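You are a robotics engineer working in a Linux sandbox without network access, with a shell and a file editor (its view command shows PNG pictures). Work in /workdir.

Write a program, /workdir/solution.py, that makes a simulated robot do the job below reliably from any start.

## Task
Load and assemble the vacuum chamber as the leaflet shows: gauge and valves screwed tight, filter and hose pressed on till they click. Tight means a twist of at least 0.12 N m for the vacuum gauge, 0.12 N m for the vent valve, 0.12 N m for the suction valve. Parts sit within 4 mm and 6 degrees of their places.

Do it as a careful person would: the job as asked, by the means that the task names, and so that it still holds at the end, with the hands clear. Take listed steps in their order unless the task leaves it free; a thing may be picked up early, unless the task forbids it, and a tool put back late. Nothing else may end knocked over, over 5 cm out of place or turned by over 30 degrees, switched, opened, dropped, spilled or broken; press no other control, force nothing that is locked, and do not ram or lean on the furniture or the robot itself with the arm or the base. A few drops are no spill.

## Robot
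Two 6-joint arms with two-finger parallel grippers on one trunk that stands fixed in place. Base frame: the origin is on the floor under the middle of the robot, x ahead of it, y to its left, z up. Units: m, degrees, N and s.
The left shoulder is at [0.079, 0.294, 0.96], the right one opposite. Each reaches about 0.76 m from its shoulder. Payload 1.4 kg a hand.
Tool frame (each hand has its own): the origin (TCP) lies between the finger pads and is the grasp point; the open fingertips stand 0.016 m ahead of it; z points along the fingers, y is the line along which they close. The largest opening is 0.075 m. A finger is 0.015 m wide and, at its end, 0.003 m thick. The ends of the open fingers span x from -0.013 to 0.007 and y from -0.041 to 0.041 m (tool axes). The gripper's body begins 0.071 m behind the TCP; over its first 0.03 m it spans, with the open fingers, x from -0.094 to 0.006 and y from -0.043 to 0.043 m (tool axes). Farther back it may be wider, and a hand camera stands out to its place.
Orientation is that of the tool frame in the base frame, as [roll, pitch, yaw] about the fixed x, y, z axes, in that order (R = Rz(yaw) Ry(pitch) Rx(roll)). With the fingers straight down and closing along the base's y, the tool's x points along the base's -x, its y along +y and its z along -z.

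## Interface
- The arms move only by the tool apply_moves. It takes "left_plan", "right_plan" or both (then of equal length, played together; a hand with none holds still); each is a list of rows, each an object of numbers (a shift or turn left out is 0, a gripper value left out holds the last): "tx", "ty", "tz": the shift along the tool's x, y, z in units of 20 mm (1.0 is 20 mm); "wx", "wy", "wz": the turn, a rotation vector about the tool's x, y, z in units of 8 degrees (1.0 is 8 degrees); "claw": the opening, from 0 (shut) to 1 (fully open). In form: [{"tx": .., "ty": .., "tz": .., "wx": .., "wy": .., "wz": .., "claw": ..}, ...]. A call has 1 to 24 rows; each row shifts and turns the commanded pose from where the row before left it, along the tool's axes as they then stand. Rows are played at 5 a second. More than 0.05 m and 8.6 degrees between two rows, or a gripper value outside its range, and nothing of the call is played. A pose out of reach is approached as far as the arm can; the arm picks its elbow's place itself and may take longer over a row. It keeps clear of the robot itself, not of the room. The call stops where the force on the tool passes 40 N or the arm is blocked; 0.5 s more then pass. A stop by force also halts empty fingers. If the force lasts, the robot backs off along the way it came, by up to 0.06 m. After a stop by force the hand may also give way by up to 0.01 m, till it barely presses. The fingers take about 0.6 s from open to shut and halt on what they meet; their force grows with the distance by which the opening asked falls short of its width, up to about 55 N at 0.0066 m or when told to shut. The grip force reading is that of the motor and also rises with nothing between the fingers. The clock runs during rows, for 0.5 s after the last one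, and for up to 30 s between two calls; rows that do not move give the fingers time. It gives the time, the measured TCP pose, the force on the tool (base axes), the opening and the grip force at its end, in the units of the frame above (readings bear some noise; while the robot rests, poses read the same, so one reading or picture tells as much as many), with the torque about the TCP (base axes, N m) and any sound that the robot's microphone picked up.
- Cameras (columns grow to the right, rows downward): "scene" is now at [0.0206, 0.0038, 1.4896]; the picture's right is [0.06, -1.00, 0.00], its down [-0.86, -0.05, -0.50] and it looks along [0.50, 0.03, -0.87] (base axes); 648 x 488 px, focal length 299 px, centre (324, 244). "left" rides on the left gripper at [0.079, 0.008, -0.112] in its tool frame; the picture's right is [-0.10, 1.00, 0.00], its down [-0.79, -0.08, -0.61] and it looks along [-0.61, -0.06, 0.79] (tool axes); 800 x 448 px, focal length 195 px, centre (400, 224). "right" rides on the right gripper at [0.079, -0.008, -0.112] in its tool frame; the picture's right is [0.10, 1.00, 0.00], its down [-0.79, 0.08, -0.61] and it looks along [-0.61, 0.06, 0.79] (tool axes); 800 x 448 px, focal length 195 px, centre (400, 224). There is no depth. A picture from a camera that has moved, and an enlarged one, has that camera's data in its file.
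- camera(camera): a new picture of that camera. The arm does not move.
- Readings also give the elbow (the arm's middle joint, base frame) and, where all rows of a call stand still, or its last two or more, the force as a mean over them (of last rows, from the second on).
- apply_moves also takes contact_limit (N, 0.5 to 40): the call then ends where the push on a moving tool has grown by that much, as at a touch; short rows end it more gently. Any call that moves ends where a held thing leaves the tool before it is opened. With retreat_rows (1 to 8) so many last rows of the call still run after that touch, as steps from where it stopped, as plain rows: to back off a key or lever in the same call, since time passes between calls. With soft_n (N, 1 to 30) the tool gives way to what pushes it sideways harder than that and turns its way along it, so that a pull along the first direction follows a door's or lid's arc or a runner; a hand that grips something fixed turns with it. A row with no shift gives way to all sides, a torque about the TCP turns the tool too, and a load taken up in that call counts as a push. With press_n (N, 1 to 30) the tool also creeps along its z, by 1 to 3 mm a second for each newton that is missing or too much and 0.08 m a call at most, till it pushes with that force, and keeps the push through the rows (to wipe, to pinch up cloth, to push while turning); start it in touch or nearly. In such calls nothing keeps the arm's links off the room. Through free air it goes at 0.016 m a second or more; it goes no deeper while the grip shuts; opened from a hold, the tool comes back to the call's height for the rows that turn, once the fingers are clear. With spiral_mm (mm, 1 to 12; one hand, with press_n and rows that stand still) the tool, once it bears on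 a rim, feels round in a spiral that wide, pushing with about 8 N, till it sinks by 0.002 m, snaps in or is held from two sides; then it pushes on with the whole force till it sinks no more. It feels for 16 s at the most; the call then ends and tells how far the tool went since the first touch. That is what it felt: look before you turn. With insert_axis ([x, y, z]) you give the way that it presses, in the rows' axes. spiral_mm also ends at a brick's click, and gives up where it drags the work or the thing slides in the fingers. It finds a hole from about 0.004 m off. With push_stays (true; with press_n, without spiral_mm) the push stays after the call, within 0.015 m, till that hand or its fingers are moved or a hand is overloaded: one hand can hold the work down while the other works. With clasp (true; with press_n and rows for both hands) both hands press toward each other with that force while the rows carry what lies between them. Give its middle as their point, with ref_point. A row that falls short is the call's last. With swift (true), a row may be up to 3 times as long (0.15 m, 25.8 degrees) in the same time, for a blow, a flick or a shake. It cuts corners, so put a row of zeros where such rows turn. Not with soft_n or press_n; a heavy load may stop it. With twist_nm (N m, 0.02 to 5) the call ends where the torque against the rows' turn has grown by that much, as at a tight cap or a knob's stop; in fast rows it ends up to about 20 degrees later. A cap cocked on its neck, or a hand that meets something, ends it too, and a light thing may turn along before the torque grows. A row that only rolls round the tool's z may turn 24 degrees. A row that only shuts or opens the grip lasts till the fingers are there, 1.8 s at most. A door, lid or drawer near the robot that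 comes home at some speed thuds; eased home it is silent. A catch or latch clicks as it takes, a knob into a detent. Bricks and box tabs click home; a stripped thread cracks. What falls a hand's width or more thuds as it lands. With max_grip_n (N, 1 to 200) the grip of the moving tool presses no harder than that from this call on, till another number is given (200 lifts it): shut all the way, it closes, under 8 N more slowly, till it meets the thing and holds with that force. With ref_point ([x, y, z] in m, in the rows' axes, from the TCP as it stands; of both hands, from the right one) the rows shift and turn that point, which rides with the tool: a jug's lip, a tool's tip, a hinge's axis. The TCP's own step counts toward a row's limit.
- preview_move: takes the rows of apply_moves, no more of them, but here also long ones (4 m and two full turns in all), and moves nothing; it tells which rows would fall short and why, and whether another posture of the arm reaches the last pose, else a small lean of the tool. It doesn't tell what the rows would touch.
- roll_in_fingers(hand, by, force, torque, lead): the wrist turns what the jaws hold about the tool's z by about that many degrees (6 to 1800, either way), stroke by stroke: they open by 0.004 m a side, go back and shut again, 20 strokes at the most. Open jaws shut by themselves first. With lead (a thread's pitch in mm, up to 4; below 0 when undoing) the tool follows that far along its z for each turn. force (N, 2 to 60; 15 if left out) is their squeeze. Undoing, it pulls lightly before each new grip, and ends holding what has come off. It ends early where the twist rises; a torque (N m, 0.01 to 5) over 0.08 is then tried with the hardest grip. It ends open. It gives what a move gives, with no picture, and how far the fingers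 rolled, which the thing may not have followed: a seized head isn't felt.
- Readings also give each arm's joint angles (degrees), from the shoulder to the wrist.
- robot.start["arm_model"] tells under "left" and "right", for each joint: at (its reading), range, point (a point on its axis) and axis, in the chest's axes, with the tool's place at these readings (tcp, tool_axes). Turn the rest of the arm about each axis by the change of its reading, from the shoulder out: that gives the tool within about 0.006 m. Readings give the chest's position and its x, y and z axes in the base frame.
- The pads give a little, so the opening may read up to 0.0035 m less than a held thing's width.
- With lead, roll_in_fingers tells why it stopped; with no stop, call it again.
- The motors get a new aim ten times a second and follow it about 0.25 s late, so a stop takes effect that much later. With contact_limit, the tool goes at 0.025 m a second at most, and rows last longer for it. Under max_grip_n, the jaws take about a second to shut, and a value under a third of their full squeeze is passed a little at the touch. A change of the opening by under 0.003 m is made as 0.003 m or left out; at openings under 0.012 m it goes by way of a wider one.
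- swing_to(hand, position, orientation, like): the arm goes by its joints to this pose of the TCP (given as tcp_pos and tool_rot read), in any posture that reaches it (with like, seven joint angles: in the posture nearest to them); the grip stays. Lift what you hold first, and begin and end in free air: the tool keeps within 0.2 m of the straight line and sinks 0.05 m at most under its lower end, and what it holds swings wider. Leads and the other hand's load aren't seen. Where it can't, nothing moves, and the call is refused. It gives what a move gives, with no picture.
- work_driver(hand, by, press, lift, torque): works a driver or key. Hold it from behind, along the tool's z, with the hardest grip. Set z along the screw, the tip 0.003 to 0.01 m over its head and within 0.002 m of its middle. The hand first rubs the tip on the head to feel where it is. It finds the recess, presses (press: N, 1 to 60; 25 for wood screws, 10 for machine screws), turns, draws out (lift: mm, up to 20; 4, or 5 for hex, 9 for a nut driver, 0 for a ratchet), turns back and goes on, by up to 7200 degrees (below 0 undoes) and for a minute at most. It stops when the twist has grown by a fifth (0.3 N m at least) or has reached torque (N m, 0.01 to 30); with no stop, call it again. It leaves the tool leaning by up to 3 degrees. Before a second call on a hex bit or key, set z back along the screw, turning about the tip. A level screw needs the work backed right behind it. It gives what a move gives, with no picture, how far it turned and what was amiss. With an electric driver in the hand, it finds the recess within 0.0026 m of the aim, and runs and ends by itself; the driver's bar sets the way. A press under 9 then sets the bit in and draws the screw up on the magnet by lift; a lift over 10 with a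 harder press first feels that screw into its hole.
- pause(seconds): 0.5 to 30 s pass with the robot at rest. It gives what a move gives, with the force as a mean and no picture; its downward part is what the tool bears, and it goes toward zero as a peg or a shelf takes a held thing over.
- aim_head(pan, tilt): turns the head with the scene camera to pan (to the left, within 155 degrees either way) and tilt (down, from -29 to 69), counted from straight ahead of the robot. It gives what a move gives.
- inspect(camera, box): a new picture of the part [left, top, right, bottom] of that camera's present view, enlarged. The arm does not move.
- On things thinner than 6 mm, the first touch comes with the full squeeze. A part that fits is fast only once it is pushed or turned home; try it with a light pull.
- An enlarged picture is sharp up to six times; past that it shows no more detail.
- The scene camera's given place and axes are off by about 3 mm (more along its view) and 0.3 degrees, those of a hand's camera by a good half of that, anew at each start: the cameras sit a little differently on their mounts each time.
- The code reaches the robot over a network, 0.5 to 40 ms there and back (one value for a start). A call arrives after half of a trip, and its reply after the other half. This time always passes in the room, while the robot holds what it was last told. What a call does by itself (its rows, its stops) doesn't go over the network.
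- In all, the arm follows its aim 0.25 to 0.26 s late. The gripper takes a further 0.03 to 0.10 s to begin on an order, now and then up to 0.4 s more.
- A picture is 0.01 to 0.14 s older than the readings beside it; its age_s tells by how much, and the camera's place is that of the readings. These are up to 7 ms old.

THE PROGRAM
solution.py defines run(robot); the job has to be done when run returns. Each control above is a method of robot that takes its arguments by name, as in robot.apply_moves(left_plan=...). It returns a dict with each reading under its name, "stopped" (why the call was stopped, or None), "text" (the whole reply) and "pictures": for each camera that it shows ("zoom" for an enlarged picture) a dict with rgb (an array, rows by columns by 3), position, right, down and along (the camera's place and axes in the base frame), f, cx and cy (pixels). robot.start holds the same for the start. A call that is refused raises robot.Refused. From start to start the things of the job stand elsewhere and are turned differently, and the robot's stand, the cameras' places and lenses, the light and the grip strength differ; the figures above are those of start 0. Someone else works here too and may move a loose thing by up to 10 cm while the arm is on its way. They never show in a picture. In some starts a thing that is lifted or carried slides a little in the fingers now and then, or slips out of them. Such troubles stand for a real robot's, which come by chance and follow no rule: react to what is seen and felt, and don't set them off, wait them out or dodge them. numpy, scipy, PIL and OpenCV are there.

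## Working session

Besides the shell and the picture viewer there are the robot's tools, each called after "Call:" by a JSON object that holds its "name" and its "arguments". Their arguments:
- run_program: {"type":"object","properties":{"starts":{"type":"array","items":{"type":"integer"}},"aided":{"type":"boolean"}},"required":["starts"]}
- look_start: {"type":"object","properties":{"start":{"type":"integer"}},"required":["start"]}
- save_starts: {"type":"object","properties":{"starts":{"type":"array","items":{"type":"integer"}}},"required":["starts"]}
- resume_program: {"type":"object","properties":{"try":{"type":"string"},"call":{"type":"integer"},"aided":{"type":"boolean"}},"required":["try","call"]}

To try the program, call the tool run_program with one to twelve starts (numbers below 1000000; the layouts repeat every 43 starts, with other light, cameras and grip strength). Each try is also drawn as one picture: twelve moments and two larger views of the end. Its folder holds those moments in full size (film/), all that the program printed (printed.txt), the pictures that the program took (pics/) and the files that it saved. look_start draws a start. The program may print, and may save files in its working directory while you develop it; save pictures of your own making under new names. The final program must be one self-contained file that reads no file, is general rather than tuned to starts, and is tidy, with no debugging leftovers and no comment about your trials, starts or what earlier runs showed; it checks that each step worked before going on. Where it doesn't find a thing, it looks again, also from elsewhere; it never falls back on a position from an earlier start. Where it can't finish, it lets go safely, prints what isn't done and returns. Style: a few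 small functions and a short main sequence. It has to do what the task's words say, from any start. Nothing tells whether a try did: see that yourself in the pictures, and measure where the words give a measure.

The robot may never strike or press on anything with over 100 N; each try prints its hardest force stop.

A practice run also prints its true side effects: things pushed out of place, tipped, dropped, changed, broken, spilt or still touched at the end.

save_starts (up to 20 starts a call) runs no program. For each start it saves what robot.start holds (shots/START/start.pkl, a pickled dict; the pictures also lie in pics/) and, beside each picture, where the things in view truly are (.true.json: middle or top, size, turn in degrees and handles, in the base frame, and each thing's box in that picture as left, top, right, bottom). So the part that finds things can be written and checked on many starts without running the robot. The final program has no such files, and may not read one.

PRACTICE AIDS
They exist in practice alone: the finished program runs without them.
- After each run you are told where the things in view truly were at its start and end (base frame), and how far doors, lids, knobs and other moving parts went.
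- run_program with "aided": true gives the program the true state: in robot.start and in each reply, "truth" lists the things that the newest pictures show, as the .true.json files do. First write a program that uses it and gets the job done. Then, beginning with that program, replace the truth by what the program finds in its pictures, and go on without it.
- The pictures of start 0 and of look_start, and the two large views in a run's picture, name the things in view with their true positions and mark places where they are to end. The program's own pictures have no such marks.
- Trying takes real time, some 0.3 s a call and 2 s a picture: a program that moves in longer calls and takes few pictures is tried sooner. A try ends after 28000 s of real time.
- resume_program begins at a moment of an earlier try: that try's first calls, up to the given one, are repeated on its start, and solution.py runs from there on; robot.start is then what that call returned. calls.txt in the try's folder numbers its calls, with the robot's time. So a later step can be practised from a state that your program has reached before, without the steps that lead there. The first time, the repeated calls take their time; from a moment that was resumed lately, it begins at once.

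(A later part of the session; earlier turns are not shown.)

```bash
cd /workdir && ls && wc -l src/*.py && cat hooks.py x5.py
```

```text
b2.py
b3.py
b4.py
bench1.py
bench2.py
big.py
build.py
c1.py
c2.py
c3.py
c4.py
c5.py
c6.py
c7.py
c8.py
c9.py
case.py
cl.py
core.py
crop.py
d1.py
d2.py
d3.py
d4.py
d5.py
dbg1.py
dbg2.py
drift.py
e1.py
e2.py
e3.py
e4.py
e5.py
e6.py
e7.py
ed.py
ev.py
ev2.py
gs1.py
gs2.py
hooks.py
kp.py
la.py
lag.py
lg.sh
lq.sh
m1.py
mock.py
mont.py
o1.txt
o2.txt
off.py
old
p1.py
p2.py
p3.py
p4.py
p5.py
p6.py
p7.py
par.sh
pics
pr.py
q1.py
q10.py
q11.py
q12.py
q13.py
q14.py
q2.py
q3.py
q4.py
q5.py
q6.py
q7.py
q8.py
q9.py
r1.py
r2.py
r3.py
r4.py
refine.py
rows.py
runs
scans.py
seq.py
seq2.py
shape2.py
shape3.py
shots
solution.py
src
st.py
st1.py
start0
v
v.png
x1.py
x2.py
x3.py
x4.py
x5.py
x6.py
x7.py
xr.py
   196 src/a_base.py
   196 src/c_shapes.py
   174 src/d_fit.py
    56 src/dev.py
    98 src/e_parts.py
   164 src/f_arm.py
   303 src/g_plan.py
   369 src/h_find.py
   311 src/i_job.py
   378 src/j_steps.py
    85 src/k_main.py
  2330 total
import sys, time, os, traceback, pickle, glob; sys.path.insert(0,'/workdir/src')
import dev
LOG=None; R=None; B=None; PICS=[]; DEPTH=[0,0]; TAKEN=[]; CASES=("inspect_part","inspect_load","inspect_chamber","sits")
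def say(*a):
    global LOG
    if LOG is None: LOG=open('out.txt','a')
    print('[%d %ds]'%(R.n,R.t)+' '*DEPTH[0],*a,file=LOG,flush=True)
def mm(v): return (np.asarray(v)*1000).round(1)
TRUE={'pot':'chamber pot','carrier':'cup carrier','first cup':'silicone cup','second cup':'silicone cup','gasket':'rim gasket','lid':'chamber lid','gauge':'vacuum gauge','filter':'air filter','coupler':'hose coupler','holder':'fittings holder'}
def true_of(part,T=None):
    L=[t for t in (T or R.truth) if t['name']==TRUE.get(part.name,part.name)]
    return min(L,key=lambda t:length(t['centre']-part.middle) if part.T is not None else 0) if L else None
def mid(p): return carry(p.T,[*p.pivot[:2],p.pivot[2]])
def err(part):
    t=true_of(part); return 'none' if not t or part.T is None else '%s tilt %.0f/%.0f'%(mm(mid(part)-t['centre']),angle(part.axis,UP),t['tilt'])
def txt(r): return ' | '.join(l for l in r['text'].split('\n') if not l.startswith(('left_','right_','chest','head','left joints','right joints','time_s')))
def pose_txt(arm,T): return '%s %s pitch %.0f yaw %.0f'%(arm.hand,mm(T[:3,3]).round(),np.degrees(np.arctan2(-T[2,0],-T[2,2])),wrap(bearing(T[:3,1])-90))
_look=Arm.look
def look(self,points=None):
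    p=_look(self,points); PICS.append(p); del PICS[:-3]; TAKEN.append((cv2.imencode('.png',np.uint8(p.rgb),[16,1])[1],p.f,p.centre,p.camera.T)); return p
Arm.look=look
def overlay(tag,parts):
    p=PICS[-1]; blockers=B.blockers(); os_=[Outline(p,b,blockers) for b in parts if b.T is not None]
    name='f%04d_%s.jpg'%(R.n,tag.replace(' ','_')); cv2.imwrite(name,dev.draw(p,os_,gain=min(2.5,110/np.median(p.rgb))),[1,75])
    return '%s %s'%(name,[round(agreement(p,b,blockers),2) for b in parts if b.T is not None])
def traced(name,after=None,quiet=False):
    f=globals()[name]
    def g(*a,**k):
        t=time.process_time(); names=[getattr(x,'name',getattr(x,'hand','')) for x in a if hasattr(x,'name') or hasattr(x,'hand')]
        if not quiet: say('>',name,*names)
        DEPTH[0]+=1; r=None; case=name in CASES and snapshot((B,a,k,R.truth)); n0=R.n; del TAKEN[:len(TAKEN)*(not DEPTH[1])]; DEPTH[1]+=bool(case)
        try:
            r=f(*a,**k); return r
        except Trouble as e: say('TROUBLE in',name,e); raise
        finally:
            DEPTH[0]-=1; DEPTH[1]-=bool(case)
            if case and not DEPTH[1]: pickle.dump((name,case,TAKEN[:],R.truth),open('case_%04d_%s.pkl'%(R.n,name),'wb'))
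            if after:
                try: say('<',name,*names,after(r,*a,**k))
                except Exception as e: say('<',name,'?',repr(e)[:60])
    globals()[name]=g
traced('inspect_part',lambda r,b,a,p:(overlay('part_'+p.name,[p]),err(p)),True)
traced('inspect_load',lambda r,b,a:(overlay('load_'+a.load.name,[a.load]),err(a.load),'w %.1f'%(1000*a.width)),True)
traced('inspect_chamber',lambda r,b,a,p,*k:(overlay('base_'+p.name,[p]+[o for o in b.chamber() if o is not p]),err(p),'yaw %.1f/%s'%(bearing(p.T[:3,0]),(true_of(p) or {}).get('yaw')),a.load and 'rel %s'%mm(carry(inv(p.T),a.load.p))),True)
def true_rel(a,lid):
    t,l=true_of(a.load),true_of(lid)
    return mm(turn(UP,-bearing(lid.T[:3,0]))@(np.array(t['centre'])-l['centre'])+[0,0,0.0205-a.load.pivot[2]]-stud_of(a.load,0)[:3,3])
traced('inspect_place',lambda r,b,a,p,*k:a.load.name in STUDS and 'foot %s true %s'%(mm(carry(inv(p.T@stud_of(a.load,0)),a.load.p)),true_rel(a,p)),True)
traced('sits',lambda r,b,a,p,base,off,*k:(r,overlay('sits_'+p.name,[p]),err(p),mm((inv(base.T@off)@p.T)[:3,3])),True)
traced('approach',lambda r,*a:'%s cost %.1f open %.0f hold %s -> %s'%(pose_txt(r[0].arm,r[0].part.T@r[0].pose),r[0].cost,1000*r[0].opening,mm(r[0].pose[:3,3]),pose_txt(r[0].arm,r[1]@r[0].pose)))
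traced('survey',lambda r,b:' '.join('%s %s'%(p.name[:4],'---' if p.T is None else int(length(mm(flat(p.middle-true_of(p)['centre'])))) if true_of(p) else '?') for p in b.parts.values() if not p.base),True)
traced('search',lambda r,b,pic,ps,*h:' '.join('%s %.2f %s'%(p.name,p.score,err(p)) for p in ps) if len(ps)==1 else '',True)
traced('calibrate',lambda r,b,a:(a.errors[:6].round(1),mm(a.errors[6:9])),True)
traced('best_draw',lambda r,*a:r and (pose_txt(r[0].arm,r[0].part.T@r[0].pose),mm(r[1])))
traced('home_in',lambda r,*a:r,True)
traced('best_stroke',lambda r,*a:(pose_txt(r[0],r[1]),r[2]),True)
traced('wind',lambda r,arm,s,sw,loose:('at %.0f +%.0f'%(0.86*1080-loose,r[0]),r[1],'w %.1f'%(1000*arm.width),' '.join(STEPS[-8:]),STEPS.clear()),True)
for n in ('pick','lay_down','line_up','draw_out','lift_hose_off','stand_on','take_hold','tighten','clear_hands','put_back','shift_aside','move_roughly','push_home','look_from','true_up','start_thread','lead_hose_away','stand_up'):
    if n in globals(): traced(n)
STEPS=[]
_swing=swing
def swing(arm,T,first,last,press=0.0,**o):
    r=_swing(arm,T,first,last,press,**o)
    if press==STEADY: STEPS.append('%.1f%s/%.2f'%(wrap(bearing(T[:3,1])-bearing(arm.tool[:3,1])-last),'!'*bool(r),arm.reply[arm.hand+'_moment'][2]))
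    return r
_line=Arm.line
def line(self,goal,step=0.015,press=0.0,**o):
    r=_line(self,goal,step,press,**o)
    if sys._getframe(1).f_code.co_name=='push_home': say('press',press,'off',mm(self.tool[:3,3]-goal[:3,3]),'deg %.1f'%gap(self.tool,goal)[1],'F',self.reply[self.hand+'_wrist_force'],'w %.1f'%(1000*self.width),r)
    return r
Arm.line=line
_note=Arm.note
def note(self,reply):
    _note(self,reply)
    odd=[l for l in reply.get('text','').split('\n') if l and not l.startswith(('left_','right_','chest','head','left joints','right joints','time_s'))]
    if R and R.n and odd: say('TEXT',' | '.join(odd)[:160])
    if R and R.t>globals().get('CAP',2000): say('CAP'); raise Stop
Arm.note=note
class Saver(pickle.Pickler):
    def persistent_id(s,o):
        if o is R: return 'robot'
        if isinstance(o,type) and globals().get(o.__name__) is o and o.__module__==Bench.__module__: return o.__name__
class Light(Saver):
    def persistent_id(s,o):
        if isinstance(o,np.ndarray) and o.ndim==3 and o.size>1e5: return 'BIG'
        return Saver.persistent_id(s,o)
BIG=None
def snapshot(x):
    import io
    f=io.BytesIO(); Light(f).dump(x); return f.getvalue()
class Loader(pickle.Unpickler):
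    def persistent_load(s,n): return R if n=='robot' else globals()[n]
def save_state(tag):
    for a in B.arms: a.reply={k:v for k,v in a.reply.items() if k!='pictures'}
    Saver(open('state_%d.pkl'%R.n,'wb')).dump((B,tag)); say('STATE',R.n,tag)
def saving(step):
    def g(bench,part):
        save_state(part.name); step(bench,part); say('DONE',part.name)
    g.__name__=step.__name__; return g
class Stop(BaseException): pass
_print=print
def print(*a,**k):
    _print(*a,**k)
    if a and isinstance(a[0],Exception):
        say('MISHAP',a[0],'/'.join(f.name for f in traceback.extract_tb(a[0].__traceback__) if f.name!='g'))
        if not isinstance(a[0],Trouble): say(traceback.format_exc())
_Bench=Bench.__init__
def _init(self,robot):
    cv2.setNumThreads(1)
    global B
    B=self; _Bench(self,robot)
Bench.__init__=_init
_do_stage=do_stage
TROUBLES=[0]
_clear=clear_hands
def clear_hands(bench):
    TROUBLES[0]+=1
    if TROUBLES[0]>globals().get('MAXT',3): raise Stop
    _clear(bench)
_attempt=attempt
def attempt(bench,step,part):
    save_state(part.name); _attempt(bench,step,part); say('FWD' if step in (bring_forward,draw_pot_off) else 'DONE',part.name,'cpu',round(time.process_time()))
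_run=run
def final_truth():
    T=R.camera(camera='scene').get('truth') or []; pot=[t for t in T if t['name']=='chamber pot']
    for t in T:
        if t['name'] in TRUE.values() or 'valve' in t['name']: say('END',t['name'],mm(np.array(t['centre'])-(pot[0]['centre'] if pot else 0)),t['yaw'],t['tilt'])
def load_state(path,call):
    global B
    import io
    f=glob.glob('/workdir/runs/%s/state_%d.pkl'%(path,call))
    if f: B,tag=Loader(open(f[0],'rb')).load()
    else: B,tag=Loader(io.BytesIO(pickle.load(open(glob.glob('/workdir/runs/%s/case_%04d_*.pkl'%(path,call+1))[0],'rb'))[1])).load()[0],None
    now=R.pause(seconds=0.5)
    for a in B.arms: a.note(now)
    class Fake: start=dict(now,pictures={h:dict(rgb=np.zeros((64,64,3)),f=1,cx=0,cy=0,right=[1,0,0],down=[0,1,0],along=[0,0,1],position=[0,0,0]) for h in SIDE})
    new=Bench.__new__(Bench); _Bench(new,Fake); B.trunk=new.trunk
    for k,v in vars(new).items(): vars(B).setdefault(k,v)
    for a,n in zip(B.arms,new.arms):
        for k,v in vars(n).items(): vars(a).setdefault(k,v)
    for n,p in new.parts.items():
        for k,v in vars(p).items():
            if k in ('holds','squeeze','hover','spare','marks','rests','spins') or k not in vars(B.parts[n]): setattr(B.parts[n],k,v)
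    return B,tag
def go_on(bench,tag):
    undone=[n for _,names in STAGES for n in names]; undone=undone[undone.index(tag):]
    for step,names in STAGES:
        names=[n for n in names if n in undone]
        if names:
            if tag not in names and step in (screw_on,fit_gasket): survey(bench)
            do_stage(bench,step,names,undone)
    park(bench)
def run(robot):
    global R
    R=dev.Log(robot); t=time.process_time()
    try:
        if 'RESUME' in globals():
            state=load_state(*RESUME); globals().get('resumed',go_on)(*state)
        else: _run(R)
    except Stop: pass
    except Exception: say(traceback.format_exc()); print(traceback.format_exc()[-500:])
    say('cpu',round(time.process_time()-t)); final_truth()
MAXT=7; CAP=1900
```

```bash
cd /workdir && cat src/j_steps.py
```

```text
# ---------------------------------------------------------------- the steps of the leaflet

SCREWED, PRESSED = ['gauge', 'suction valve', 'vent valve'], ['filter', 'coupler']
FULL_THREAD = 3 * 360
STEADY = 6
BESIDE_POT = 0.3
STANDING, SEATED, ON_NIPPLE, CLICKED = 25.5, 20.7, 69.5, 62.4


def under_hose(bench, middle, radius):
    return int((np.linalg.norm(bench.hose.points[:, :2] - middle[:2], axis=1) < radius).sum())


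def draw_out(bench, part):
    """Draws a flat part out from under the hose."""
    obstacles, goals = bench.obstacles(part, bench.table, bench.hose), []
    for way, distance in product(range(0, 360, 15), np.arange(0.06, 0.25, 0.03)):
        stations = [shifted(part.T, heading(way) * step) for step in np.linspace(0.02, distance, 6)]
        on_bench = bench.area.find_simplex(stations[-1][:2, 3]) >= 0
        if on_bench and min(clearance(carry(T, part.skin), 0, obstacles) for T in stations) > 0.004:
            crossed = sum(under_hose(bench, T[:3, 3], 0.09) for T in stations) * distance
            goals.append((stations[-1], crossed / 100 + under_hose(bench, stations[-1][:3, 3], 0.115) / 20 + 4 * distance))

    grasp, goal = approach(bench, part, lambda options: best_move(bench, options, goals))
    pick(bench, grasp, 0.006)
    arm = grasp.arm
    arm.line(shifted(goal, 0.006 * UP) @ inv(arm.held), 0.008)
    arm.line(shifted(goal, -0.002 * UP) @ inv(arm.held), 0.003)
    let_go(arm)


def lift_hose_off(bench, part):
    """Takes the hose by a piece beside a part, and lays it down farther off."""
    away, end = heading(70 * np.sign(part.p[1] - bench.parts['pot'].p[1])), bench.parts['coupler']
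    inmost = bench.hose.points[bench.hose.tree.query(part.p)[1]]
    piece = Part('hose', [Round('blue', (-4, 4), 4)], [], rests=(90,))
    points = [point for point in bench.hose.spaced(inmost, 0, 0.14) if length(point - part.p) > 0.1]
    for point in points if end.T is None or (end.p - part.p) @ away > 0 or length(end.p - part.p) > 0.2 else ():
        piece.T = frame(p=flat(point) + (TABLE + 0.004) * UP)
        goals = [(shifted(piece.T, away * (far - (point - part.p) @ away)), abs(far - 0.14) * 20) for far in (0.12, 0.14, 0.16)]
        if move := best_move(bench, snatches(bench, piece, piece.p, True), goals):
            return move_roughly(bench, *move, 0.05 if length(flat(inmost - part.p)) > 0.06 else 0.11)
    raise OutOfReach(f'no hand can take the hose off the {part.name}')


def lead_hose_away(bench, part):
    """Takes the hose by its end, and lays that down beyond a part, as seen from the pot."""
    coupler, pump, side = bench.parts['coupler'], bench.parts['pump'], np.sign(part.p[1] - bench.parts['pot'].p[1])
    look_for(bench, coupler)
    spots = [np.array([x, part.p[1] + side * far, TABLE]) for x in np.arange(0.3, 0.55, 0.04) for far in (0.17, 0.2, 0.23)]
    spots = [spot for spot in spots if clearance(spot[None], 0, bench.known(coupler)) > 0.035 and (pump.T is None or length(spot - pump.p) < 0.52)]
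    shift_aside(bench, coupler, [(spot, 10 * spot[0] - 10 * abs(spot[1] - part.p[1])) for spot in spots], 0.2)


def uncover(bench, part, brim, means):
    """Frees a part, but for its brim, from the hose: by this means or, if that fails or the coupler lies in the part, by leading the hose away."""
    coupler, radius = bench.parts['coupler'], part.corners[:, 0].max()
    for k in range(4):
        caught = coupler.T is not None and length(flat(coupler.middle - part.p)) < radius + 0.005
        if not caught and under_hose(bench, part.p, radius - brim) < 10:
            return
        try:
            (lead_hose_away if caught or k == 2 else means)(bench, part)
        except OutOfReach:
            lead_hose_away(bench, part)
        survey(bench)
        look_for(bench, part)


def load_carrier(bench, carrier):
    uncover(bench, carrier, 0.013, lift_hose_off)
    seat(bench, carrier, bench.parts['pot'], [(spun(at(0, 0, 6), spin), 0) for spin in (0, 180)])


def load_cup(bench, cup):
    carrier = bench.parts['carrier']
    free = [ring for ring in (at(42.1, 0, 3.8), at(-42.1, 0, 3.8))
            if not any(part.base is carrier and gap(part.T, carrier.T @ ring)[0] < 0.03 for part in bench.known())]
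    seat(bench, cup, carrier, [offset for ring in free for offset in any_turn(ring)])


def stand_up(bench, cup):
    """If a cup is seen lying on the bench, stands it up."""
    cup.T, lying = None, lying_cup(cup.name)
    search(bench, scan(bench.robot, 'scene'), [lying])
    if lying.score > 0.35:
        goals = [(frame(turn(UP, spin), spot), cost) for spot, cost in free_spots(bench, lying, lying.middle) for spin in range(0, 360, 15)]
        lay_down(bench, *fetch(bench, lying, goals))
        survey(bench)


def later_grasps(bench, part):
    """In how many ways a fitting can be taken when its turn has come and the chamber is closed."""
    closed = [Body(bench.parts['pot'].T, [Round('grey', (74, 100), 87), Round('grey', (100, 150), 72)])]
    gone = [bench.parts[name] for name in takewhile(lambda name: name != part.name, SCREWED)]
    return sum(crowding(grasp.arm, part.T @ grasp.pose, grasp.opening, closed) < np.inf for grasp in grasps(bench, part, *gone))


def access(bench, part):
    """How well the hands get at a fitting, later or else now (0 to 10)."""
    return min(10, later if (later := later_grasps(bench, part)) > 9 else max(later, len(grasps(bench, part)) / 2))


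def best_draw(bench, fittings):
    """The grasp on the pot's rim and the shift of the pot that best let the hands get at these fittings, or None."""
    def worth():
        return sum(access(bench, fitting) ** 0.5 for fitting in fittings)

    pot, others = bench.parts['pot'], bench.obstacles(*bench.chamber(), bench.table)
    options, best, most = grasps(bench, pot), None, worth()
    need = min(0.008, clearance(carry(pot.T, pot.skin), 0, others) - 0.002)
    for way in map(heading, range(90, 271, 30)):
        in_line = [grasp for grasp in options if abs(way @ unit(flat(carry(pot.T, grasp.pose[:3, 3]) - pot.p))) > 0.9]
        for distance in (0.04, 0.07, 0.1, 0.13):
            goal = shifted(pot.T, distance * way)
            if goal[0, 3] < 0.35 or clearance(carry(goal, pot.skin), 0, others) < need or not (move := best_move(bench, in_line, [(goal, 0)])):
                break
            bench.shift_chamber(distance * way)
            best, most = ((move[0], distance * way), gain) if (gain := worth() - 8 * distance) > most else (best, most)
            bench.shift_chamber(-distance * way)
    return best


def draw_pot_off(bench, part):
    """Draws the open pot by its rim, if it keeps the hands from a fitting; tells whether it has."""
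    pot, carrier = bench.parts['pot'], bench.parts['carrier']
    near = [other for other in bench.known() if not other.level and other.score > CLEAR and length(flat(other.middle - pot.p)) < BESIDE_POT]
    if part in near and not bench.parts['gasket'].base and access(bench, part) < 2.5 and (draw := best_draw(bench, near)):
        (grasp, shift), arm = draw, draw[0].arm
        hover(bench, grasp)
        inspect_chamber(bench, arm, carrier)
        arm.creep(hover_over(grasp), 0.002)
        arm.line(pot.T @ grasp.pose, 0.005, contact_limit=15)
        arm.grip(0, 40)
        before, moved, lead = arm.tool, np.zeros(3), 0.02 * unit(shift)
        for _ in range(4):
            if length(shift - moved) > 0.008:
                arm.line(shifted(before, shift + lead), 0.003)
                arm.relax()
                moved = flat(arm.tool[:3, 3] - before[:3, 3])
                lead = (lead + shift - moved) * min(1, 0.07 / length(lead + shift - moved))
        bench.shift_chamber(moved)
        let_go(arm, 0.06)
        inspect_chamber(bench, arm, carrier)
        survey(bench)
        return True


def bring_forward(bench, part):
    """Moves a fitting to a stopover while that can be done, if the closed chamber would be in the way of taking it."""
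    pot = bench.parts['pot']
    if length(flat(part.middle - pot.p)) < BESIDE_POT and later_grasps(bench, part) < 4:
        goals = [(pot.T @ at(0, 0, 83) @ offset, cost) for offset, cost in any_turn(stud_of(part, STANDING))]
        grasp, goal = approach(bench, part, lambda options: by_stopover(bench, part, options, goals))
        pick(bench, grasp)
        lay_down(bench, grasp.arm, goal)


def fit_gasket(bench, gasket):
    uncover(bench, gasket, 0.004, draw_out)
    seat(bench, gasket, bench.parts['pot'], any_turn(at(0, 0, 74.5)))


def close_lid(bench, lid):
    """Sets the lid on a shade to the left, as the screwing takes it to the right."""
    gasket, pot = bench.parts['gasket'], bench.parts['pot']
    seat(bench, lid, gasket, [(spun(at(0, 0, 8.5), bearing(pot.T[:3, 0]) - bearing(gasket.T[:3, 0]) + 1.2), 0)])


def stud_of(part, height):
    return at(*PORTS[STUDS[part.name]][:2], height)


def swing(arm, T, first, last, press=0.0, **options):
    """Turns the tool about the vertical, from so many degrees clockwise of the pose T to so many."""
    angles = np.linspace(first, last, int(abs(last - first) / 7.8) + 2)
    return arm.play(arm.aims_along([yawed(T, -a) for a in angles], press), **options)


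def stand_on(bench, arm, lid, offset):
    """Stands the fitting in the hand on its stud or nipple, with a bit of a turn to help it down; one that has missed is turned back before it is lifted."""
    part = arm.load
    for k in range(4):
        line_up(bench, arm, lid, offset)
        above = arm.raised(arm.tool, 0.012)
        arm.line(holding_at(arm, lid.T @ offset, -0.002), 0.002)
        turns = [holding_at(arm, lid.T @ offset, 0, -spin) for spin in np.linspace(0, part.swivel, 8)]
        poses = [arm.tool, *takewhile(lambda T: crowding(arm, T, arm.width, bench.obstacles(part), 2) < 1, turns)]
        arm.play(arm.aims_along(poses, 3))
        arm.relax()
        inspect_place(bench, arm, lid)
        miss = carry(inv(lid.T @ offset), part.p)
        if length(miss[:2]) < 0.007 and miss[2] < (0.0028 + 0.0003 * k if length(miss[:2]) < 0.0025 else 0.001) and angle(part.axis, UP) < 7:
            return
        arm.play(arm.aims_along([arm.tool, *poses[::-1], yawed(poses[0], 2)]))
        arm.rise(0.02)
        arm.line(above)
    raise Trouble(f'the {part.name} does not find its place on the lid')


def wind(arm, start, sweep, loose):
    """One stroke: in one go as far as the fitting is surely loose, then by steps. Gives the turn, and whether the fitting came to a stand."""
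    def gone():
        return (bearing(start[:3, 1]) - bearing(arm.tool[:3, 1]) + 30) % 360 - 30

    arm.line(start, press=STEADY)
    if loose > 10 and swing(arm, start, 0, min(loose, sweep), STEADY, twist_nm=0.45):
        arm.line(yawed(start, -gone()), press=STEADY)
    while (before := gone()) < sweep - 4:
        swing(arm, start, before, before + 5, STEADY)
        if gone() - before < 2.3:
            return gone(), True
    return gone(), False


def stands(bench, arm, part, height, slack):
    """Whether a fitting is seen on its stud, no more than slack (m) over this height."""
    lid = bench.parts['lid']
    part.T = lid.T @ stud_of(part, height)
    spin_to_fit(arm.look(part.hull), part, bench.blockers(part))
    with suppress(Trouble):
        return sits(bench, arm, part, lid, inv(lid.T) @ part.T, (0.006, slack, 7))


def tighten(bench, part, lid):
    """Screws a fitting down, stroke by stroke, till it holds against the wrist; gives the arm, whose hand is then over it."""
    def start(spin=0):
        return yawed(shifted(first, (lid.T @ stud)[:3, 3] - planned), spin)

    stud, opening = stud_of(part, 23), (part.holds[0][2] + 20) / 1000
    planned = (lid.T @ stud)[:3, 3]
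    arm, first, sweep = best_stroke(bench, part, planned)
    gone = sweep / 2
    park(bench, *(other for other in bench.arms if other is not arm))
    travel(bench, arm, arm.raised(start(-gone), 0.05), opening)
    inspect_chamber(bench, arm, lid)
    arm.creep(arm.raised(start(-gone), 0.04), 0.0015)
    arm.line(start(-gone), 0.006)
    for _ in range(6 * 360 // sweep):
        swing(arm, start(), gone, 0)
        inspect_chamber(bench, arm, lid)
        arm.nudge_to(start())
        arm.grip(0, 45)
        if arm.width < 0.015:
            part.base = None
            raise Trouble(f'the {part.name} has left its stud')
        gone, halted = wind(arm, start(), sweep, 0.86 * FULL_THREAD - part.turned)
        part.turned += gone
        arm.relax()
        arm.grip(opening)
        if halted and (part.turned > 0.8 * FULL_THREAD or gone < 5):
            swing(arm, start(), gone, sweep / 2)
            arm.rise(0.05)
            return arm
    part.base = None
    raise Trouble(f'the {part.name} does not get tight')


def true_up(bench, lid):
    """Turns the lid back by its knob if it has crept round."""
    def askew():
        return wrap(bearing(lid.T[:3, 0]) - bearing(bench.parts['pot'].T[:3, 0]))

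    if abs(askew()) > 3.2 and grasps(bench, lid):
        arm = take_hold(bench, lid)
        for _ in range(4):
            if abs(askew()) > 1.2:
                arm.line(yawed(lid.T, -askew() - 2 * np.sign(askew())) @ inv(arm.held))
                arm.relax()
                inspect_load(bench, arm)
        let_go(arm, 0.06)
        lid.T = frame(turn(UP, bearing(lid.T[:3, 0])), carry(lid.base.T, 0.0085 * UP))
        inspect_chamber(bench, arm, lid)


def on_seat(lid, part, height):
    """The pose of a fitting at this height over its port, turned as it was last seen."""
    return lid.T @ spun(stud_of(part, height), bearing((inv(lid.T) @ part.T)[:3, 0]))


def start_thread(bench, part, lid):
    arm, offset = bring(bench, part, lid, any_turn(stud_of(part, STANDING)))
    stand_on(bench, arm, lid, offset)
    part.base, part.turned = lid, 0
    let_go(arm)
    if not stands(bench, arm, part, STANDING, 0.007):
        part.base = None
        raise Trouble(f'the {part.name} is not seen on its stud')


def on_its_stud(bench, part, lid):
    """Whether a fitting stands on its stud already; to pull it off might lift the lid."""
    if length(part.middle - carry(lid.T @ stud_of(part, STANDING), part.pivot)) < 0.05:
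        with suppress(OutOfReach):
            approach(bench, part, from_above)
    miss = carry(inv(lid.T @ stud_of(part, STANDING)), part.p)
    return angle(part.axis, UP) < 15 and length(miss * [1, 1, 0.5]) < 0.012 and part.turned < 1.5 * FULL_THREAD


def screw_on(bench, part):
    lid = bench.parts['lid']
    if not part.base and not on_its_stud(bench, part, lid):
        start_thread(bench, part, lid)
    if part.T is not None:
        part.base = lid
        for _ in range(2):
            arm = tighten(bench, part, lid)
            if seated := stands(bench, arm, part, SEATED, 0.004):
                break
        if not seated and part.turned < 0.8 * FULL_THREAD:
            raise Trouble(f'the {part.name} is not down on its seat')
        part.T = on_seat(lid, part, SEATED)
        spin_to_fit(arm.look(part.hull), part, bench.blockers(part))
        lid.absorb(part)
    true_up(bench, lid)


def push_home(arm, home):
    """Bears down harder and harder with the tool at this pose, till something clicks."""
    clicks = arm.clicks
    for press in range(3, 32, 4):
        if arm.line(home, 0.003, press) or arm.clicks > clicks or length(flat(arm.tool[:3, 3] - home[:3, 3])) > 0.007 or gap(arm.tool, home)[1] > 6:
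            break
    arm.relax()


def press_down(bench, part, lid, last):
    """Presses on a fitting that stands on its nipple with the tips of shut fingers, by choice those of the last arm; gives the arm."""
    def top():
        return carry(lid.T @ stud_of(part, CLICKED), 2 * part.pivot[2] * UP)

    def cost(arm, pose):
        T = shifted(pose, top())
        return strain(arm, T, 0.05) + crowding(arm, T, 0, bench.obstacles(part)) + gap(T, last.tool)[1] / 300 + (arm is not last)

    poses = [tool_down(np.zeros(3), yaw, pitch) @ frame(p=-FINGERTIP[0]) for yaw in range(0, 360, 15) for pitch in (10, 20, 30)]
    arm, pose = min(product(bench.arms, poses), key=lambda option: cost(*option))
    park(bench, *(other for other in bench.arms if other is not arm))
    travel(bench, arm, arm.raised(shifted(pose, top()), 0.04), 0)
    clicks = arm.clicks
    for _ in range(2):
        for height in (0.025, 0.014):
            inspect_chamber(bench, arm, lid)
            arm.creep(shifted(pose, top() + height * UP), 0.0012, FINGERTIP[0])
        push_home(arm, shifted(pose, top()))
        arm.rise(0.04)
        if arm.clicks > clicks:
            break
    return arm


def press_on(bench, part):
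    """The filter is pressed home in the hand. The coupler is let go first, as the fingers that hold it reach down to the valve."""
    def heard():
        return sum(arm.clicks for arm in bench.arms)

    lid = bench.parts['lid']
    if not part.base:
        offsets = [(offset, abs(wrap(bearing(offset[:3, 0]) - 110)) / 60 if part.spare else 0) for offset, _ in any_turn(stud_of(part, ON_NIPPLE))]
        arm, offset = bring(bench, part, lid, offsets)
        before = heard()
        try:
            stand_on(bench, arm, lid, offset)
            if not part.spare and heard() == before:
                push_home(arm, holding_at(arm, lid.T @ stud_of(part, CLICKED)))
            let_go(arm, 0.06)
            if heard() == before:
                arm = press_down(bench, part, lid, arm)
        finally:
            part.base = lid if heard() > before else None
        if not part.base:
            raise Trouble(f'the {part.name} does not click home')
        part.T = on_seat(lid, part, CLICKED)
        inspect_chamber(bench, arm, lid)
    if part.T is not None:
        part.T = on_seat(lid, part, CLICKED)
        lid.absorb(part)
    true_up(bench, lid)
```

```bash
cd /workdir && cat src/i_job.py src/k_main.py
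```

```text
# ---------------------------------------------------------------- taking and placing

GUESSES = [(None, False), (0, False), (None, True), *((side * tilt, True) for tilt in range(6, 31, 6) for side in (1, -1))]


def inspect_part(bench, arm, part):
    """Measures a loose part with the hand's camera."""
    picture = arm.look(part.middle + (part.hull - part.middle) * (1 + 0.02 / part.radius))
    blockers, before, middle = bench.blockers(part), part.T, part.middle
    score, T = settle(picture, part, blockers, 8, 10 if part.level else 180), part.T
    for tilts in (part.rests, PROPPED * (not part.level)):
        if tilts and score < (0.45 if part.level else 0.65 if tilts is part.rests else 0.5):
            anew = try_at(picture, part, middle, 0.03, before[2, 3] if part.level else middle[2] - 0.014, blockers, tilts)
            score, T = (anew, part.T) if anew > score else (score, T)
    part.T, part.score = T, max(score, CLEAR + 0.01)
    clear = agreement(picture, part, blockers)
    if (score < 0.33 and clear < 0.42) if part.level else clear < (0.38 if score > 0.33 else 0.55):
        part.T, part.score, part.refuted = before, 0, [*part.refuted, middle]
        raise Trouble(f'the {part.name} is not where it was')


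def squared(part, held):
    """How a part lies once the fingers have shut. The pads set a small one in their middle, and across or along their line of closing."""
    axis, middle = held[:3, 2], carry(held, part.pivot[2] * UP)
    R = align(axis, axis * ([1, 0, 1] if abs(axis[1]) < 0.7 else [0, 1, 0]))
    return held if part.level else frame(R, middle * [1, 0, 1] - R @ middle) @ held


def seek_load(picture, part, blockers):
    """Shifts a part in the hand, and rolls a small one, to where it lies best on the picture's edges."""
    start, found = part.T, []
    for spin in range(-40, 41, 8) if len(part.spins) > 1 and not part.level else [0]:
        part.T = spun(start, spin)
        shift, missed = best_shift(picture, [part], blockers, 0, 0.005)
        found.append((missed + abs(spin) / 2000, shifted(part.T, shift)))
    part.T = min(found, key=lambda pair: pair[0])[1]


def fit_load(picture, arm, tilt, moved, blockers):
    """Fits the part in the hand to the picture: with a tilt, tipped by about that much; gives the evidence, and its pose."""
    part = arm.load
    part.T = arm.tool @ frame(turn([0, 1, 0], tilt or 0)) @ arm.held
    if moved:
        seek_load(picture, part, blockers)
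    across = unit(np.cross(arm.tool[:3, 1] + 0.01 * arm.tool[:3, 0], part.axis))
    tipping = 5 if part.level else (0.1, 0.1 if tilt is None else 4)
    doubt = spread(tipping, 6 * (len(part.spins) > 1), 3, 3, np.c_[across, np.cross(part.axis, across), part.axis])
    fit(picture, part, doubt, blockers, (8, 4, 2, 1, 0.5) if part.level else (1.5, 1, 0.5))
    return Outline(picture.reduced(part.middle, 8000), part, blockers).evidence(), part.T


def inspect_load(bench, arm):
    """Measures how the part lies in the fingers: as before or, if that fits clearly better, slid or even tipped."""
    part, found = arm.load, []
    part.T = arm.tool @ arm.held
    picture, blockers = arm.look(part.middle + (part.hull - part.middle) * (1 + 0.006 / part.radius)), bench.blockers(part)
    for tilt, moved in GUESSES[part.level:]:
        evidence, T = fit_load(picture, arm, tilt, moved, blockers)
        found.append((evidence - 0.002 * moved - (0 if tilt is None else 0.015 + 0.001 * abs(tilt)), evidence, T))
        _, evidence, part.T = max(found, key=lambda guess: guess[0])
        clear = agreement(picture, part, blockers)
        if (part.level or len(found) > 1) and (evidence > 0.8 * part.sharp or clear > (0.5 if part.level else 0.62)):
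            break
    if clear < 0.3:
        part.T = arm.tool @ arm.held
        raise Trouble(f'the {part.name} has slid in the fingers')
    arm.held, part.sharp = inv(arm.tool) @ part.T, evidence


def inspect_chamber(bench, arm, base, doubt=0.004):
    """Measures the chamber, and most closely this part of it."""
    chamber, keyed = bench.chamber(), len(base.spins) > 1
    picture, blockers = arm.look(np.vstack([part.hull for part in chamber])), bench.blockers()
    shift, missed = best_shift(picture, chamber, blockers, (TABLE - bench.parts['pot'].p[2]) * (doubt > 0.003) / 2 * UP, doubt)
    if missed > 0.7:
        raise Trouble(f'the {base.name} is not where it was')
    bench.shift_chamber(shift)
    fit(picture, base, spread(0, 700 * doubt * keyed, 0.7, 0.4), blockers, (3, 1.5, 0.8) if keyed else (1, 0.7))
    if keyed and (clear := agreement(picture, base, blockers)) < 0.48:
        before = base.T
        spin_to_fit(picture, base, blockers, 30)
        fit(picture, base, spread(0, 3, 1.5, 1.5), blockers, (4, 2, 0.8))
        base.T = base.T if agreement(picture, base, blockers) > clear + 0.1 else before


def inspect_place(bench, arm, base, doubt=0.004):
    """Measures the part in the hand and the chamber; and for a fitting the lid once more, right where it is to go."""
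    inspect_load(bench, arm)
    inspect_chamber(bench, arm, base, doubt)
    if arm.load.name in STUDS:
        stud = stud_of(arm.load, 0)[:3, 3]
        port = Body(base.T, [solid for solid in base.solids if length(flat(solid.corners.mean(0) - stud)) < 0.02])
        picture, blockers = arm.look(np.vstack([port.hull, arm.load.hull])), bench.blockers(*bench.chamber())
        fit(picture, port, spread(0, 0, 1.5, 1.5), blockers, (4, 2, 1, 0.5))
        bench.shift_chamber((port.p - base.p) * (agreement(picture, port, blockers) > 0.35))


def hover_over(grasp):
    """The tool's pose over a grasp, with the fingertips clear of the part."""
    T = grasp.part.T @ grasp.pose
    return shifted(T, UP * np.clip(grasp.part.hull[:, 2].max() + 0.026 - T[2, 3], 0.025, 0.05))


def hover(bench, grasp):
    park(bench, *(arm for arm in bench.arms if arm is not grasp.arm))
    travel(bench, grasp.arm, grasp.arm.raised(hover_over(grasp), 0.015), grasp.opening)


def home_in(bench, grasp):
    """Centres the hand over a grasp by close looks; tells whether the grasp holds up to them."""
    arm, part = grasp.arm, grasp.part
    for _ in range(3):
        arm.creep(hover_over(grasp), 0.0015)
        before = part.T
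        inspect_part(bench, arm, part)
        if len(part.spins) > 1 and not part.level:
            grasp.pose = spun(np.eye(4), bearing((inv(part.T) @ before)[:3, 0])) @ grasp.pose
        if not hovers(arm, T := part.resting @ grasp.pose) or touches(arm, T, grasp.opening, bench.obstacles(part, bench.table)):
            return False
        if gap(part.T, before)[0] < 0.003:
            break
    return True


def approach(bench, part, choose):
    """Brings a hand over the part, till the grasp that is chosen after a close look is the one that it hovers over; gives that, and its goal."""
    for looks in range(6):
        options = grasps(bench, part)
        at_hand = [grasp for grasp in options if looks > 1 and hovers(grasp.arm, part.T @ grasp.pose)]
        if (move := at_hand and choose(at_hand) or choose(options)) is None:
            raise OutOfReach(f'no hand can take the {part.name} toward its place')
        grasp = move[0]
        if not looks or not hovers(grasp.arm, part.T @ grasp.pose):
            hover(bench, grasp)
            inspect_part(bench, grasp.arm, part)
        elif home_in(bench, grasp):
            return move
    raise Trouble(f'no grasp on the {part.name} holds up to a close look')


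def pick(bench, grasp, lift=HOVER):
    arm, part = grasp.arm, grasp.part
    if abs(arm.width - grasp.opening) > 0.003:
        arm.grip(grasp.opening)
    stopped = arm.line(part.T @ grasp.pose, 0.005, contact_limit=12)
    if not stopped or gap(arm.tool, part.T @ grasp.pose)[0] < 0.004:
        arm.grip(0, part.squeeze)
    if abs(arm.width - grasp.width + 0.002) > 0.005:
        bench.misses.append(part.T @ grasp.pose)
        raise Trouble(f'the fingers missed the {part.name}')
    arm.load, arm.held, part.origin, part.sharp = part, squared(part, inv(arm.tool) @ part.T), part.T, np.inf
    if arm.rise(lift) or arm.width < 0.005:
        raise Trouble(f'the {part.name} did not come up')
    inspect_load(bench, arm)


def let_go(arm, lift=HOVER):
    """Opens the fingers a little and takes them up and away; from a coupler that stands, backward first."""
    part, arm.load, arm.lag = arm.load, None, np.zeros(6)
    if part:
        part.T = arm.tool @ arm.held
    hooked = part and part.spare and part.axis[2] > 0.8
    arm.relax()
    for wider in (0.005, 0.007) if hooked else [0.012]:
        arm.grip(arm.width + wider)
    if hooked:
        arm.line(arm.raised(arm.tool, 0.04, way_back(arm.tool)), 0.004)
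    arm.rise(lift)


def from_above(options):
    return min(((grasp, None) for grasp in options), key=lambda move: move[0].cost + 5 * move[0].pose[2, 2], default=None)


def take_hold(bench, part):
    """Grips a part where it stands; gives the arm."""
    grasp, _ = approach(bench, part, from_above)
    pick(bench, grasp, 0)
    return grasp.arm


def lay_down(bench, arm, goal):
    travel(bench, arm, arm.raised(goal @ inv(arm.held), 0.035))
    inspect_load(bench, arm)
    arm.creep(shifted(goal, 0.012 * UP) @ inv(arm.held), 0.002)
    arm.line(shifted(goal, -0.003 * UP) @ inv(arm.held), 0.003)
    part = arm.load
    let_go(arm)
    part.T = goal


def move_roughly(bench, grasp, goal, lift=HOVER):
    """Grips something without a close look, and takes it to the goal."""
    arm, part, down = grasp.arm, grasp.part, -0.002 * UP
    hover(bench, grasp)
    arm.creep(hover_over(grasp), 0.002)
    for limit in (10, 14):
        if arm.tool[2, 3] > (part.T @ grasp.pose)[2, 3] + 0.003:
            arm.line(shifted(part.T @ grasp.pose, down), 0.005, contact_limit=limit)
    arm.grip(0, 20)
    if not 0.003 < arm.width < 2 * part.radius:
        bench.misses.append(part.T @ grasp.pose)
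        raise Trouble(f'the fingers missed the {part.name}')
    arm.load, arm.held, part.origin = part, inv(arm.tool) @ part.T, part.T
    arm.rise(lift)
    travel(bench, arm, arm.raised(goal @ inv(arm.held), lift))
    arm.line(shifted(goal @ inv(arm.held), -down), 0.005, contact_limit=10)
    let_go(arm)


def shift_aside(bench, part, spots, lift=HOVER):
    """Takes a small part anyhow, if need be by its hose, to one of these spots (each with a cost) where it can be gripped well."""
    here, hose = part.T, bench.hose.spaced(part.middle, 0.045, 0.25) if part.spare else []
    ends = [part.middle + share * part.pivot[2] * part.axis for share in (0, 0.7, -0.7)]
    options = next(filter(None, (snatches(bench, part, point, k >= len(ends)) for k, point in enumerate([*ends, *hose]))), [])
    goals = [(shifted(yawed(here, yaw), flat(spot - part.middle)), cost + abs(yaw) / 60)
             for spot, cost in spots if length(spot - part.middle) > 0.06 for yaw in range(-90, 91, 30)]
    for _ in range(8):
        if (move := best_move(bench, options, goals)) is None:
            break
        part.T = move[1]
        onward, part.T = grasps(bench, part), here
        if len(onward) > 10:
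            return move_roughly(bench, *move, lift)
        goals = [(goal, cost) for goal, cost in goals if length(goal[:3, 3] - move[1][:3, 3]) > 0.04]
    raise Trouble(f'no hand can get at the {part.name}')


def as_held(arm):
    return [Grasp(arm, arm.load, inv(arm.held), arm.width, arm.width, 0)]


def fetch(bench, part, goals):
    """Picks a part up, by way of other places if that is needed; gives the arm, and the goal that it can bring the part to."""
    def choose(options):
        return best_move(bench, options, goals) or by_stopover(bench, part, options, goals)

    for _ in range(4):
        grasp, _ = approach(bench, part, choose)
        pick(bench, grasp)
        arm = grasp.arm
        if (move := choose(as_held(arm))) is None:
            raise Trouble(f'the {part.name} cannot be set down as it is held')
        if any(move[1] is goal for goal, _ in goals):
            return arm, move[1]
        lay_down(bench, arm, move[1])
        if part.spare:
            survey(bench)
            look_for(bench, part)
    raise Trouble(f'the {part.name} comes no nearer to its place')


def bring(bench, part, base, offsets):
    """Fetches a part and holds it over one of these places on the base, each with a cost; gives the arm and the place. A wide part stays aside to clear the view."""
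    arm, goal = fetch(bench, part, [(base.T @ offset, cost) for offset, cost in offsets])
    top = arm.raised(goal @ inv(arm.held), part.hover[0])
    asides = [shifted(top, 0.05 * heading(bearing(-top[:3, 0]) + way)) for way in (0, 50, -50, 100, -100) if part.radius > 0.07]
    travel(bench, arm, next((T for T in asides if crowding(arm, T, arm.width, bench.obstacles(part), 3) == 0), top))
    return arm, inv(base.T) @ goal


def holding_at(arm, place, height=0.0, spin=0.0):
    """The tool's pose that has the part in the hand so high over a place. A fitting keeps its turn, but for this spin."""
    place = place if arm.load.level else yawed(upright(arm.tool @ arm.held, place[:3, 3]), spin)
    return shifted(place, height * UP) @ inv(arm.held)


def line_up(bench, arm, base, offset):
    """Brings the part in the hand exactly over its place, at this offset from the base."""
    part = arm.load
    for k in range(5):
        inspect_place(bench, arm, base, 0.0015 if k else 0.004)
        place = base.T @ offset
        if k and length(flat(part.p - place[:3, 3])) < 0.0007 + 0.0002 * k and angle(part.axis, UP) < 1.5:
            return
        if touches(arm, holding_at(arm, place), arm.width, bench.obstacles(part), 0.004):
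            raise Trouble(f'the {part.name} cannot be set down as it is held')
        arm.creep(holding_at(arm, place, part.hover[1]), 0.0008, arm.held[:3, 3])


def any_turn(offset):
    return [(spun(offset, spin), 0) for spin in range(0, 360, 10)]


def sits(bench, arm, part, base, offset, limits=(0.0035, 0.003, 3)):
    """Whether the hand's camera sees a part, which has been let go, in its place: no more aside, too high or tilted than the limits."""
    inspect_chamber(bench, arm, base)
    part.T = base.T @ offset
    picture, blockers = arm.look(part.hull), bench.blockers(part)
    for reaches in ((5, 2.5), (1.5, 0.8)):
        fit(picture, part, spread(3, 10 * (len(part.spins) > 1), 3, 3), blockers, reaches)
    if agreement(picture, part, blockers) < 0.25:
        raise Trouble(f'the {part.name} is not seen in its place')
    miss = inv(base.T @ offset) @ part.T
    if np.greater([length(miss[:2, 3]), miss[2, 3], angle(miss[:3, 2], UP)], limits).any():
        return False
    part.T = base.T @ offset @ frame(turn(UP, bearing(miss[:3, 0])), flat(carry(miss, 1.5 * part.pivot[2] * UP)))
    return True


def seat(bench, part, base, offsets):
    """Sets a part into one of these places on the base."""
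    for _ in range(3):
        arm, offset = bring(bench, part, base, offsets)
        line_up(bench, arm, base, offset)
        arm.line(holding_at(arm, base.T @ offset, -0.002), 0.004)
        let_go(arm, max(part.hover[0] - 0.02, HOVER))
        if sits(bench, arm, part, base, offset):
            part.base = base
            return
    raise Trouble(f'the {part.name} does not sit right')
# ---------------------------------------------------------------- the job

STAGES = [(load_carrier, ['carrier']), (load_cup, ['first cup', 'second cup']), (draw_pot_off, SCREWED + PRESSED), (bring_forward, [*SCREWED, 'filter']),
          (fit_gasket, ['gasket']), (bring_forward, ['coupler']), (close_lid, ['lid']), (screw_on, SCREWED), (press_on, PRESSED)]
PATIENCE_S = 2400


def put_back(bench, arm):
    """Sets the part in the hand down on a free spot or where it came from; with no way there, on what is under it."""
    with suppress(Trouble):
        arm.rise(0.03)
        origin = [(arm.load.origin, 0)]
        move = best_move(bench, as_held(arm), stopovers(bench, arm.load, origin))
        travel(bench, arm, arm.raised((move[1] if move else arm.load.origin) @ inv(arm.held), 0.035))
    if arm.load:
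        drop = carry(arm.tool @ arm.held, arm.load.corners)[:, 2].min() - TABLE + 0.003
        depths = takewhile(lambda depth: joint_room(arm.posture(shifted(arm.tool, -depth * UP))) > 0, np.arange(0, drop + 0.004, 0.004))
        arm.line(shifted(arm.tool, -max(depths, default=0) * UP), 0.004, contact_limit=8)


def clear_hands(bench):
    """Puts down what a hand still holds, unless it is on its place, and takes the hands away."""
    for arm in bench.arms:
        with suppress(Exception):
            if arm.load and arm.width > 0.004 and not arm.load.base:
                put_back(bench, arm)
        with suppress(Exception):
            if arm.load or arm.tool[2, 3] < TABLE + 0.2:
                let_go(arm, 0.06)
    for arm in bench.arms:
        with suppress(Exception):
            park(bench, arm)


def attempt(bench, step, part):
    pot, lid = bench.parts['pot'], bench.parts['lid']
    look_for(bench, pot)
    if step in (screw_on, press_on) and not lid.base:
        attempt(bench, close_lid, lid)
    if step is load_cup and part.score < CLEAR:
        stand_up(bench, part)
    look_for(bench, part)
    try:
        step(bench, part)
    except OutOfReach:
        if not part.level and not part.base and not draw_pot_off(bench, part):
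            shift_aside(bench, part, free_spots(bench, part, part.middle))
        raise


def do_stage(bench, step, names):
    """Does a step for each of its parts; after a mishap it looks at everything anew, and the part goes to the end of the line."""
    line, optional = list(names), step in (draw_pot_off, bring_forward)
    for _ in range(len(names) + (3 if optional else 5 + 4 * len(names))):
        try:
            attempt(bench, step, bench.parts[line[0]])
        except Exception as trouble:
            print(trouble)
            if max(arm.reply['time_s'] for arm in bench.arms) > PATIENCE_S:
                break
            line.append(line[0])
            clear_hands(bench)
            survey(bench)
        if not (line := line[1:]):
            return
    if not optional:
        raise Trouble('too many mishaps')
    clear_hands(bench)


def run(robot):
    bench = Bench(robot)
    try:
        robot.aim_head(pan=0, tilt=60)
        survey(bench)
        for arm in bench.arms:
            calibrate(bench, arm)
        for step, names in STAGES:
            if step in (draw_pot_off, screw_on):
                survey(bench)
            do_stage(bench, step, names)
    except Exception as trouble:
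        undone = [name for name, part in bench.parts.items() if part.holds and name != 'pot' and not (part.base and (part.level or part.T is None))]
        print(f'{trouble}; not done: {", ".join(undone) or "squaring the lid"}')
    clear_hands(bench)
```

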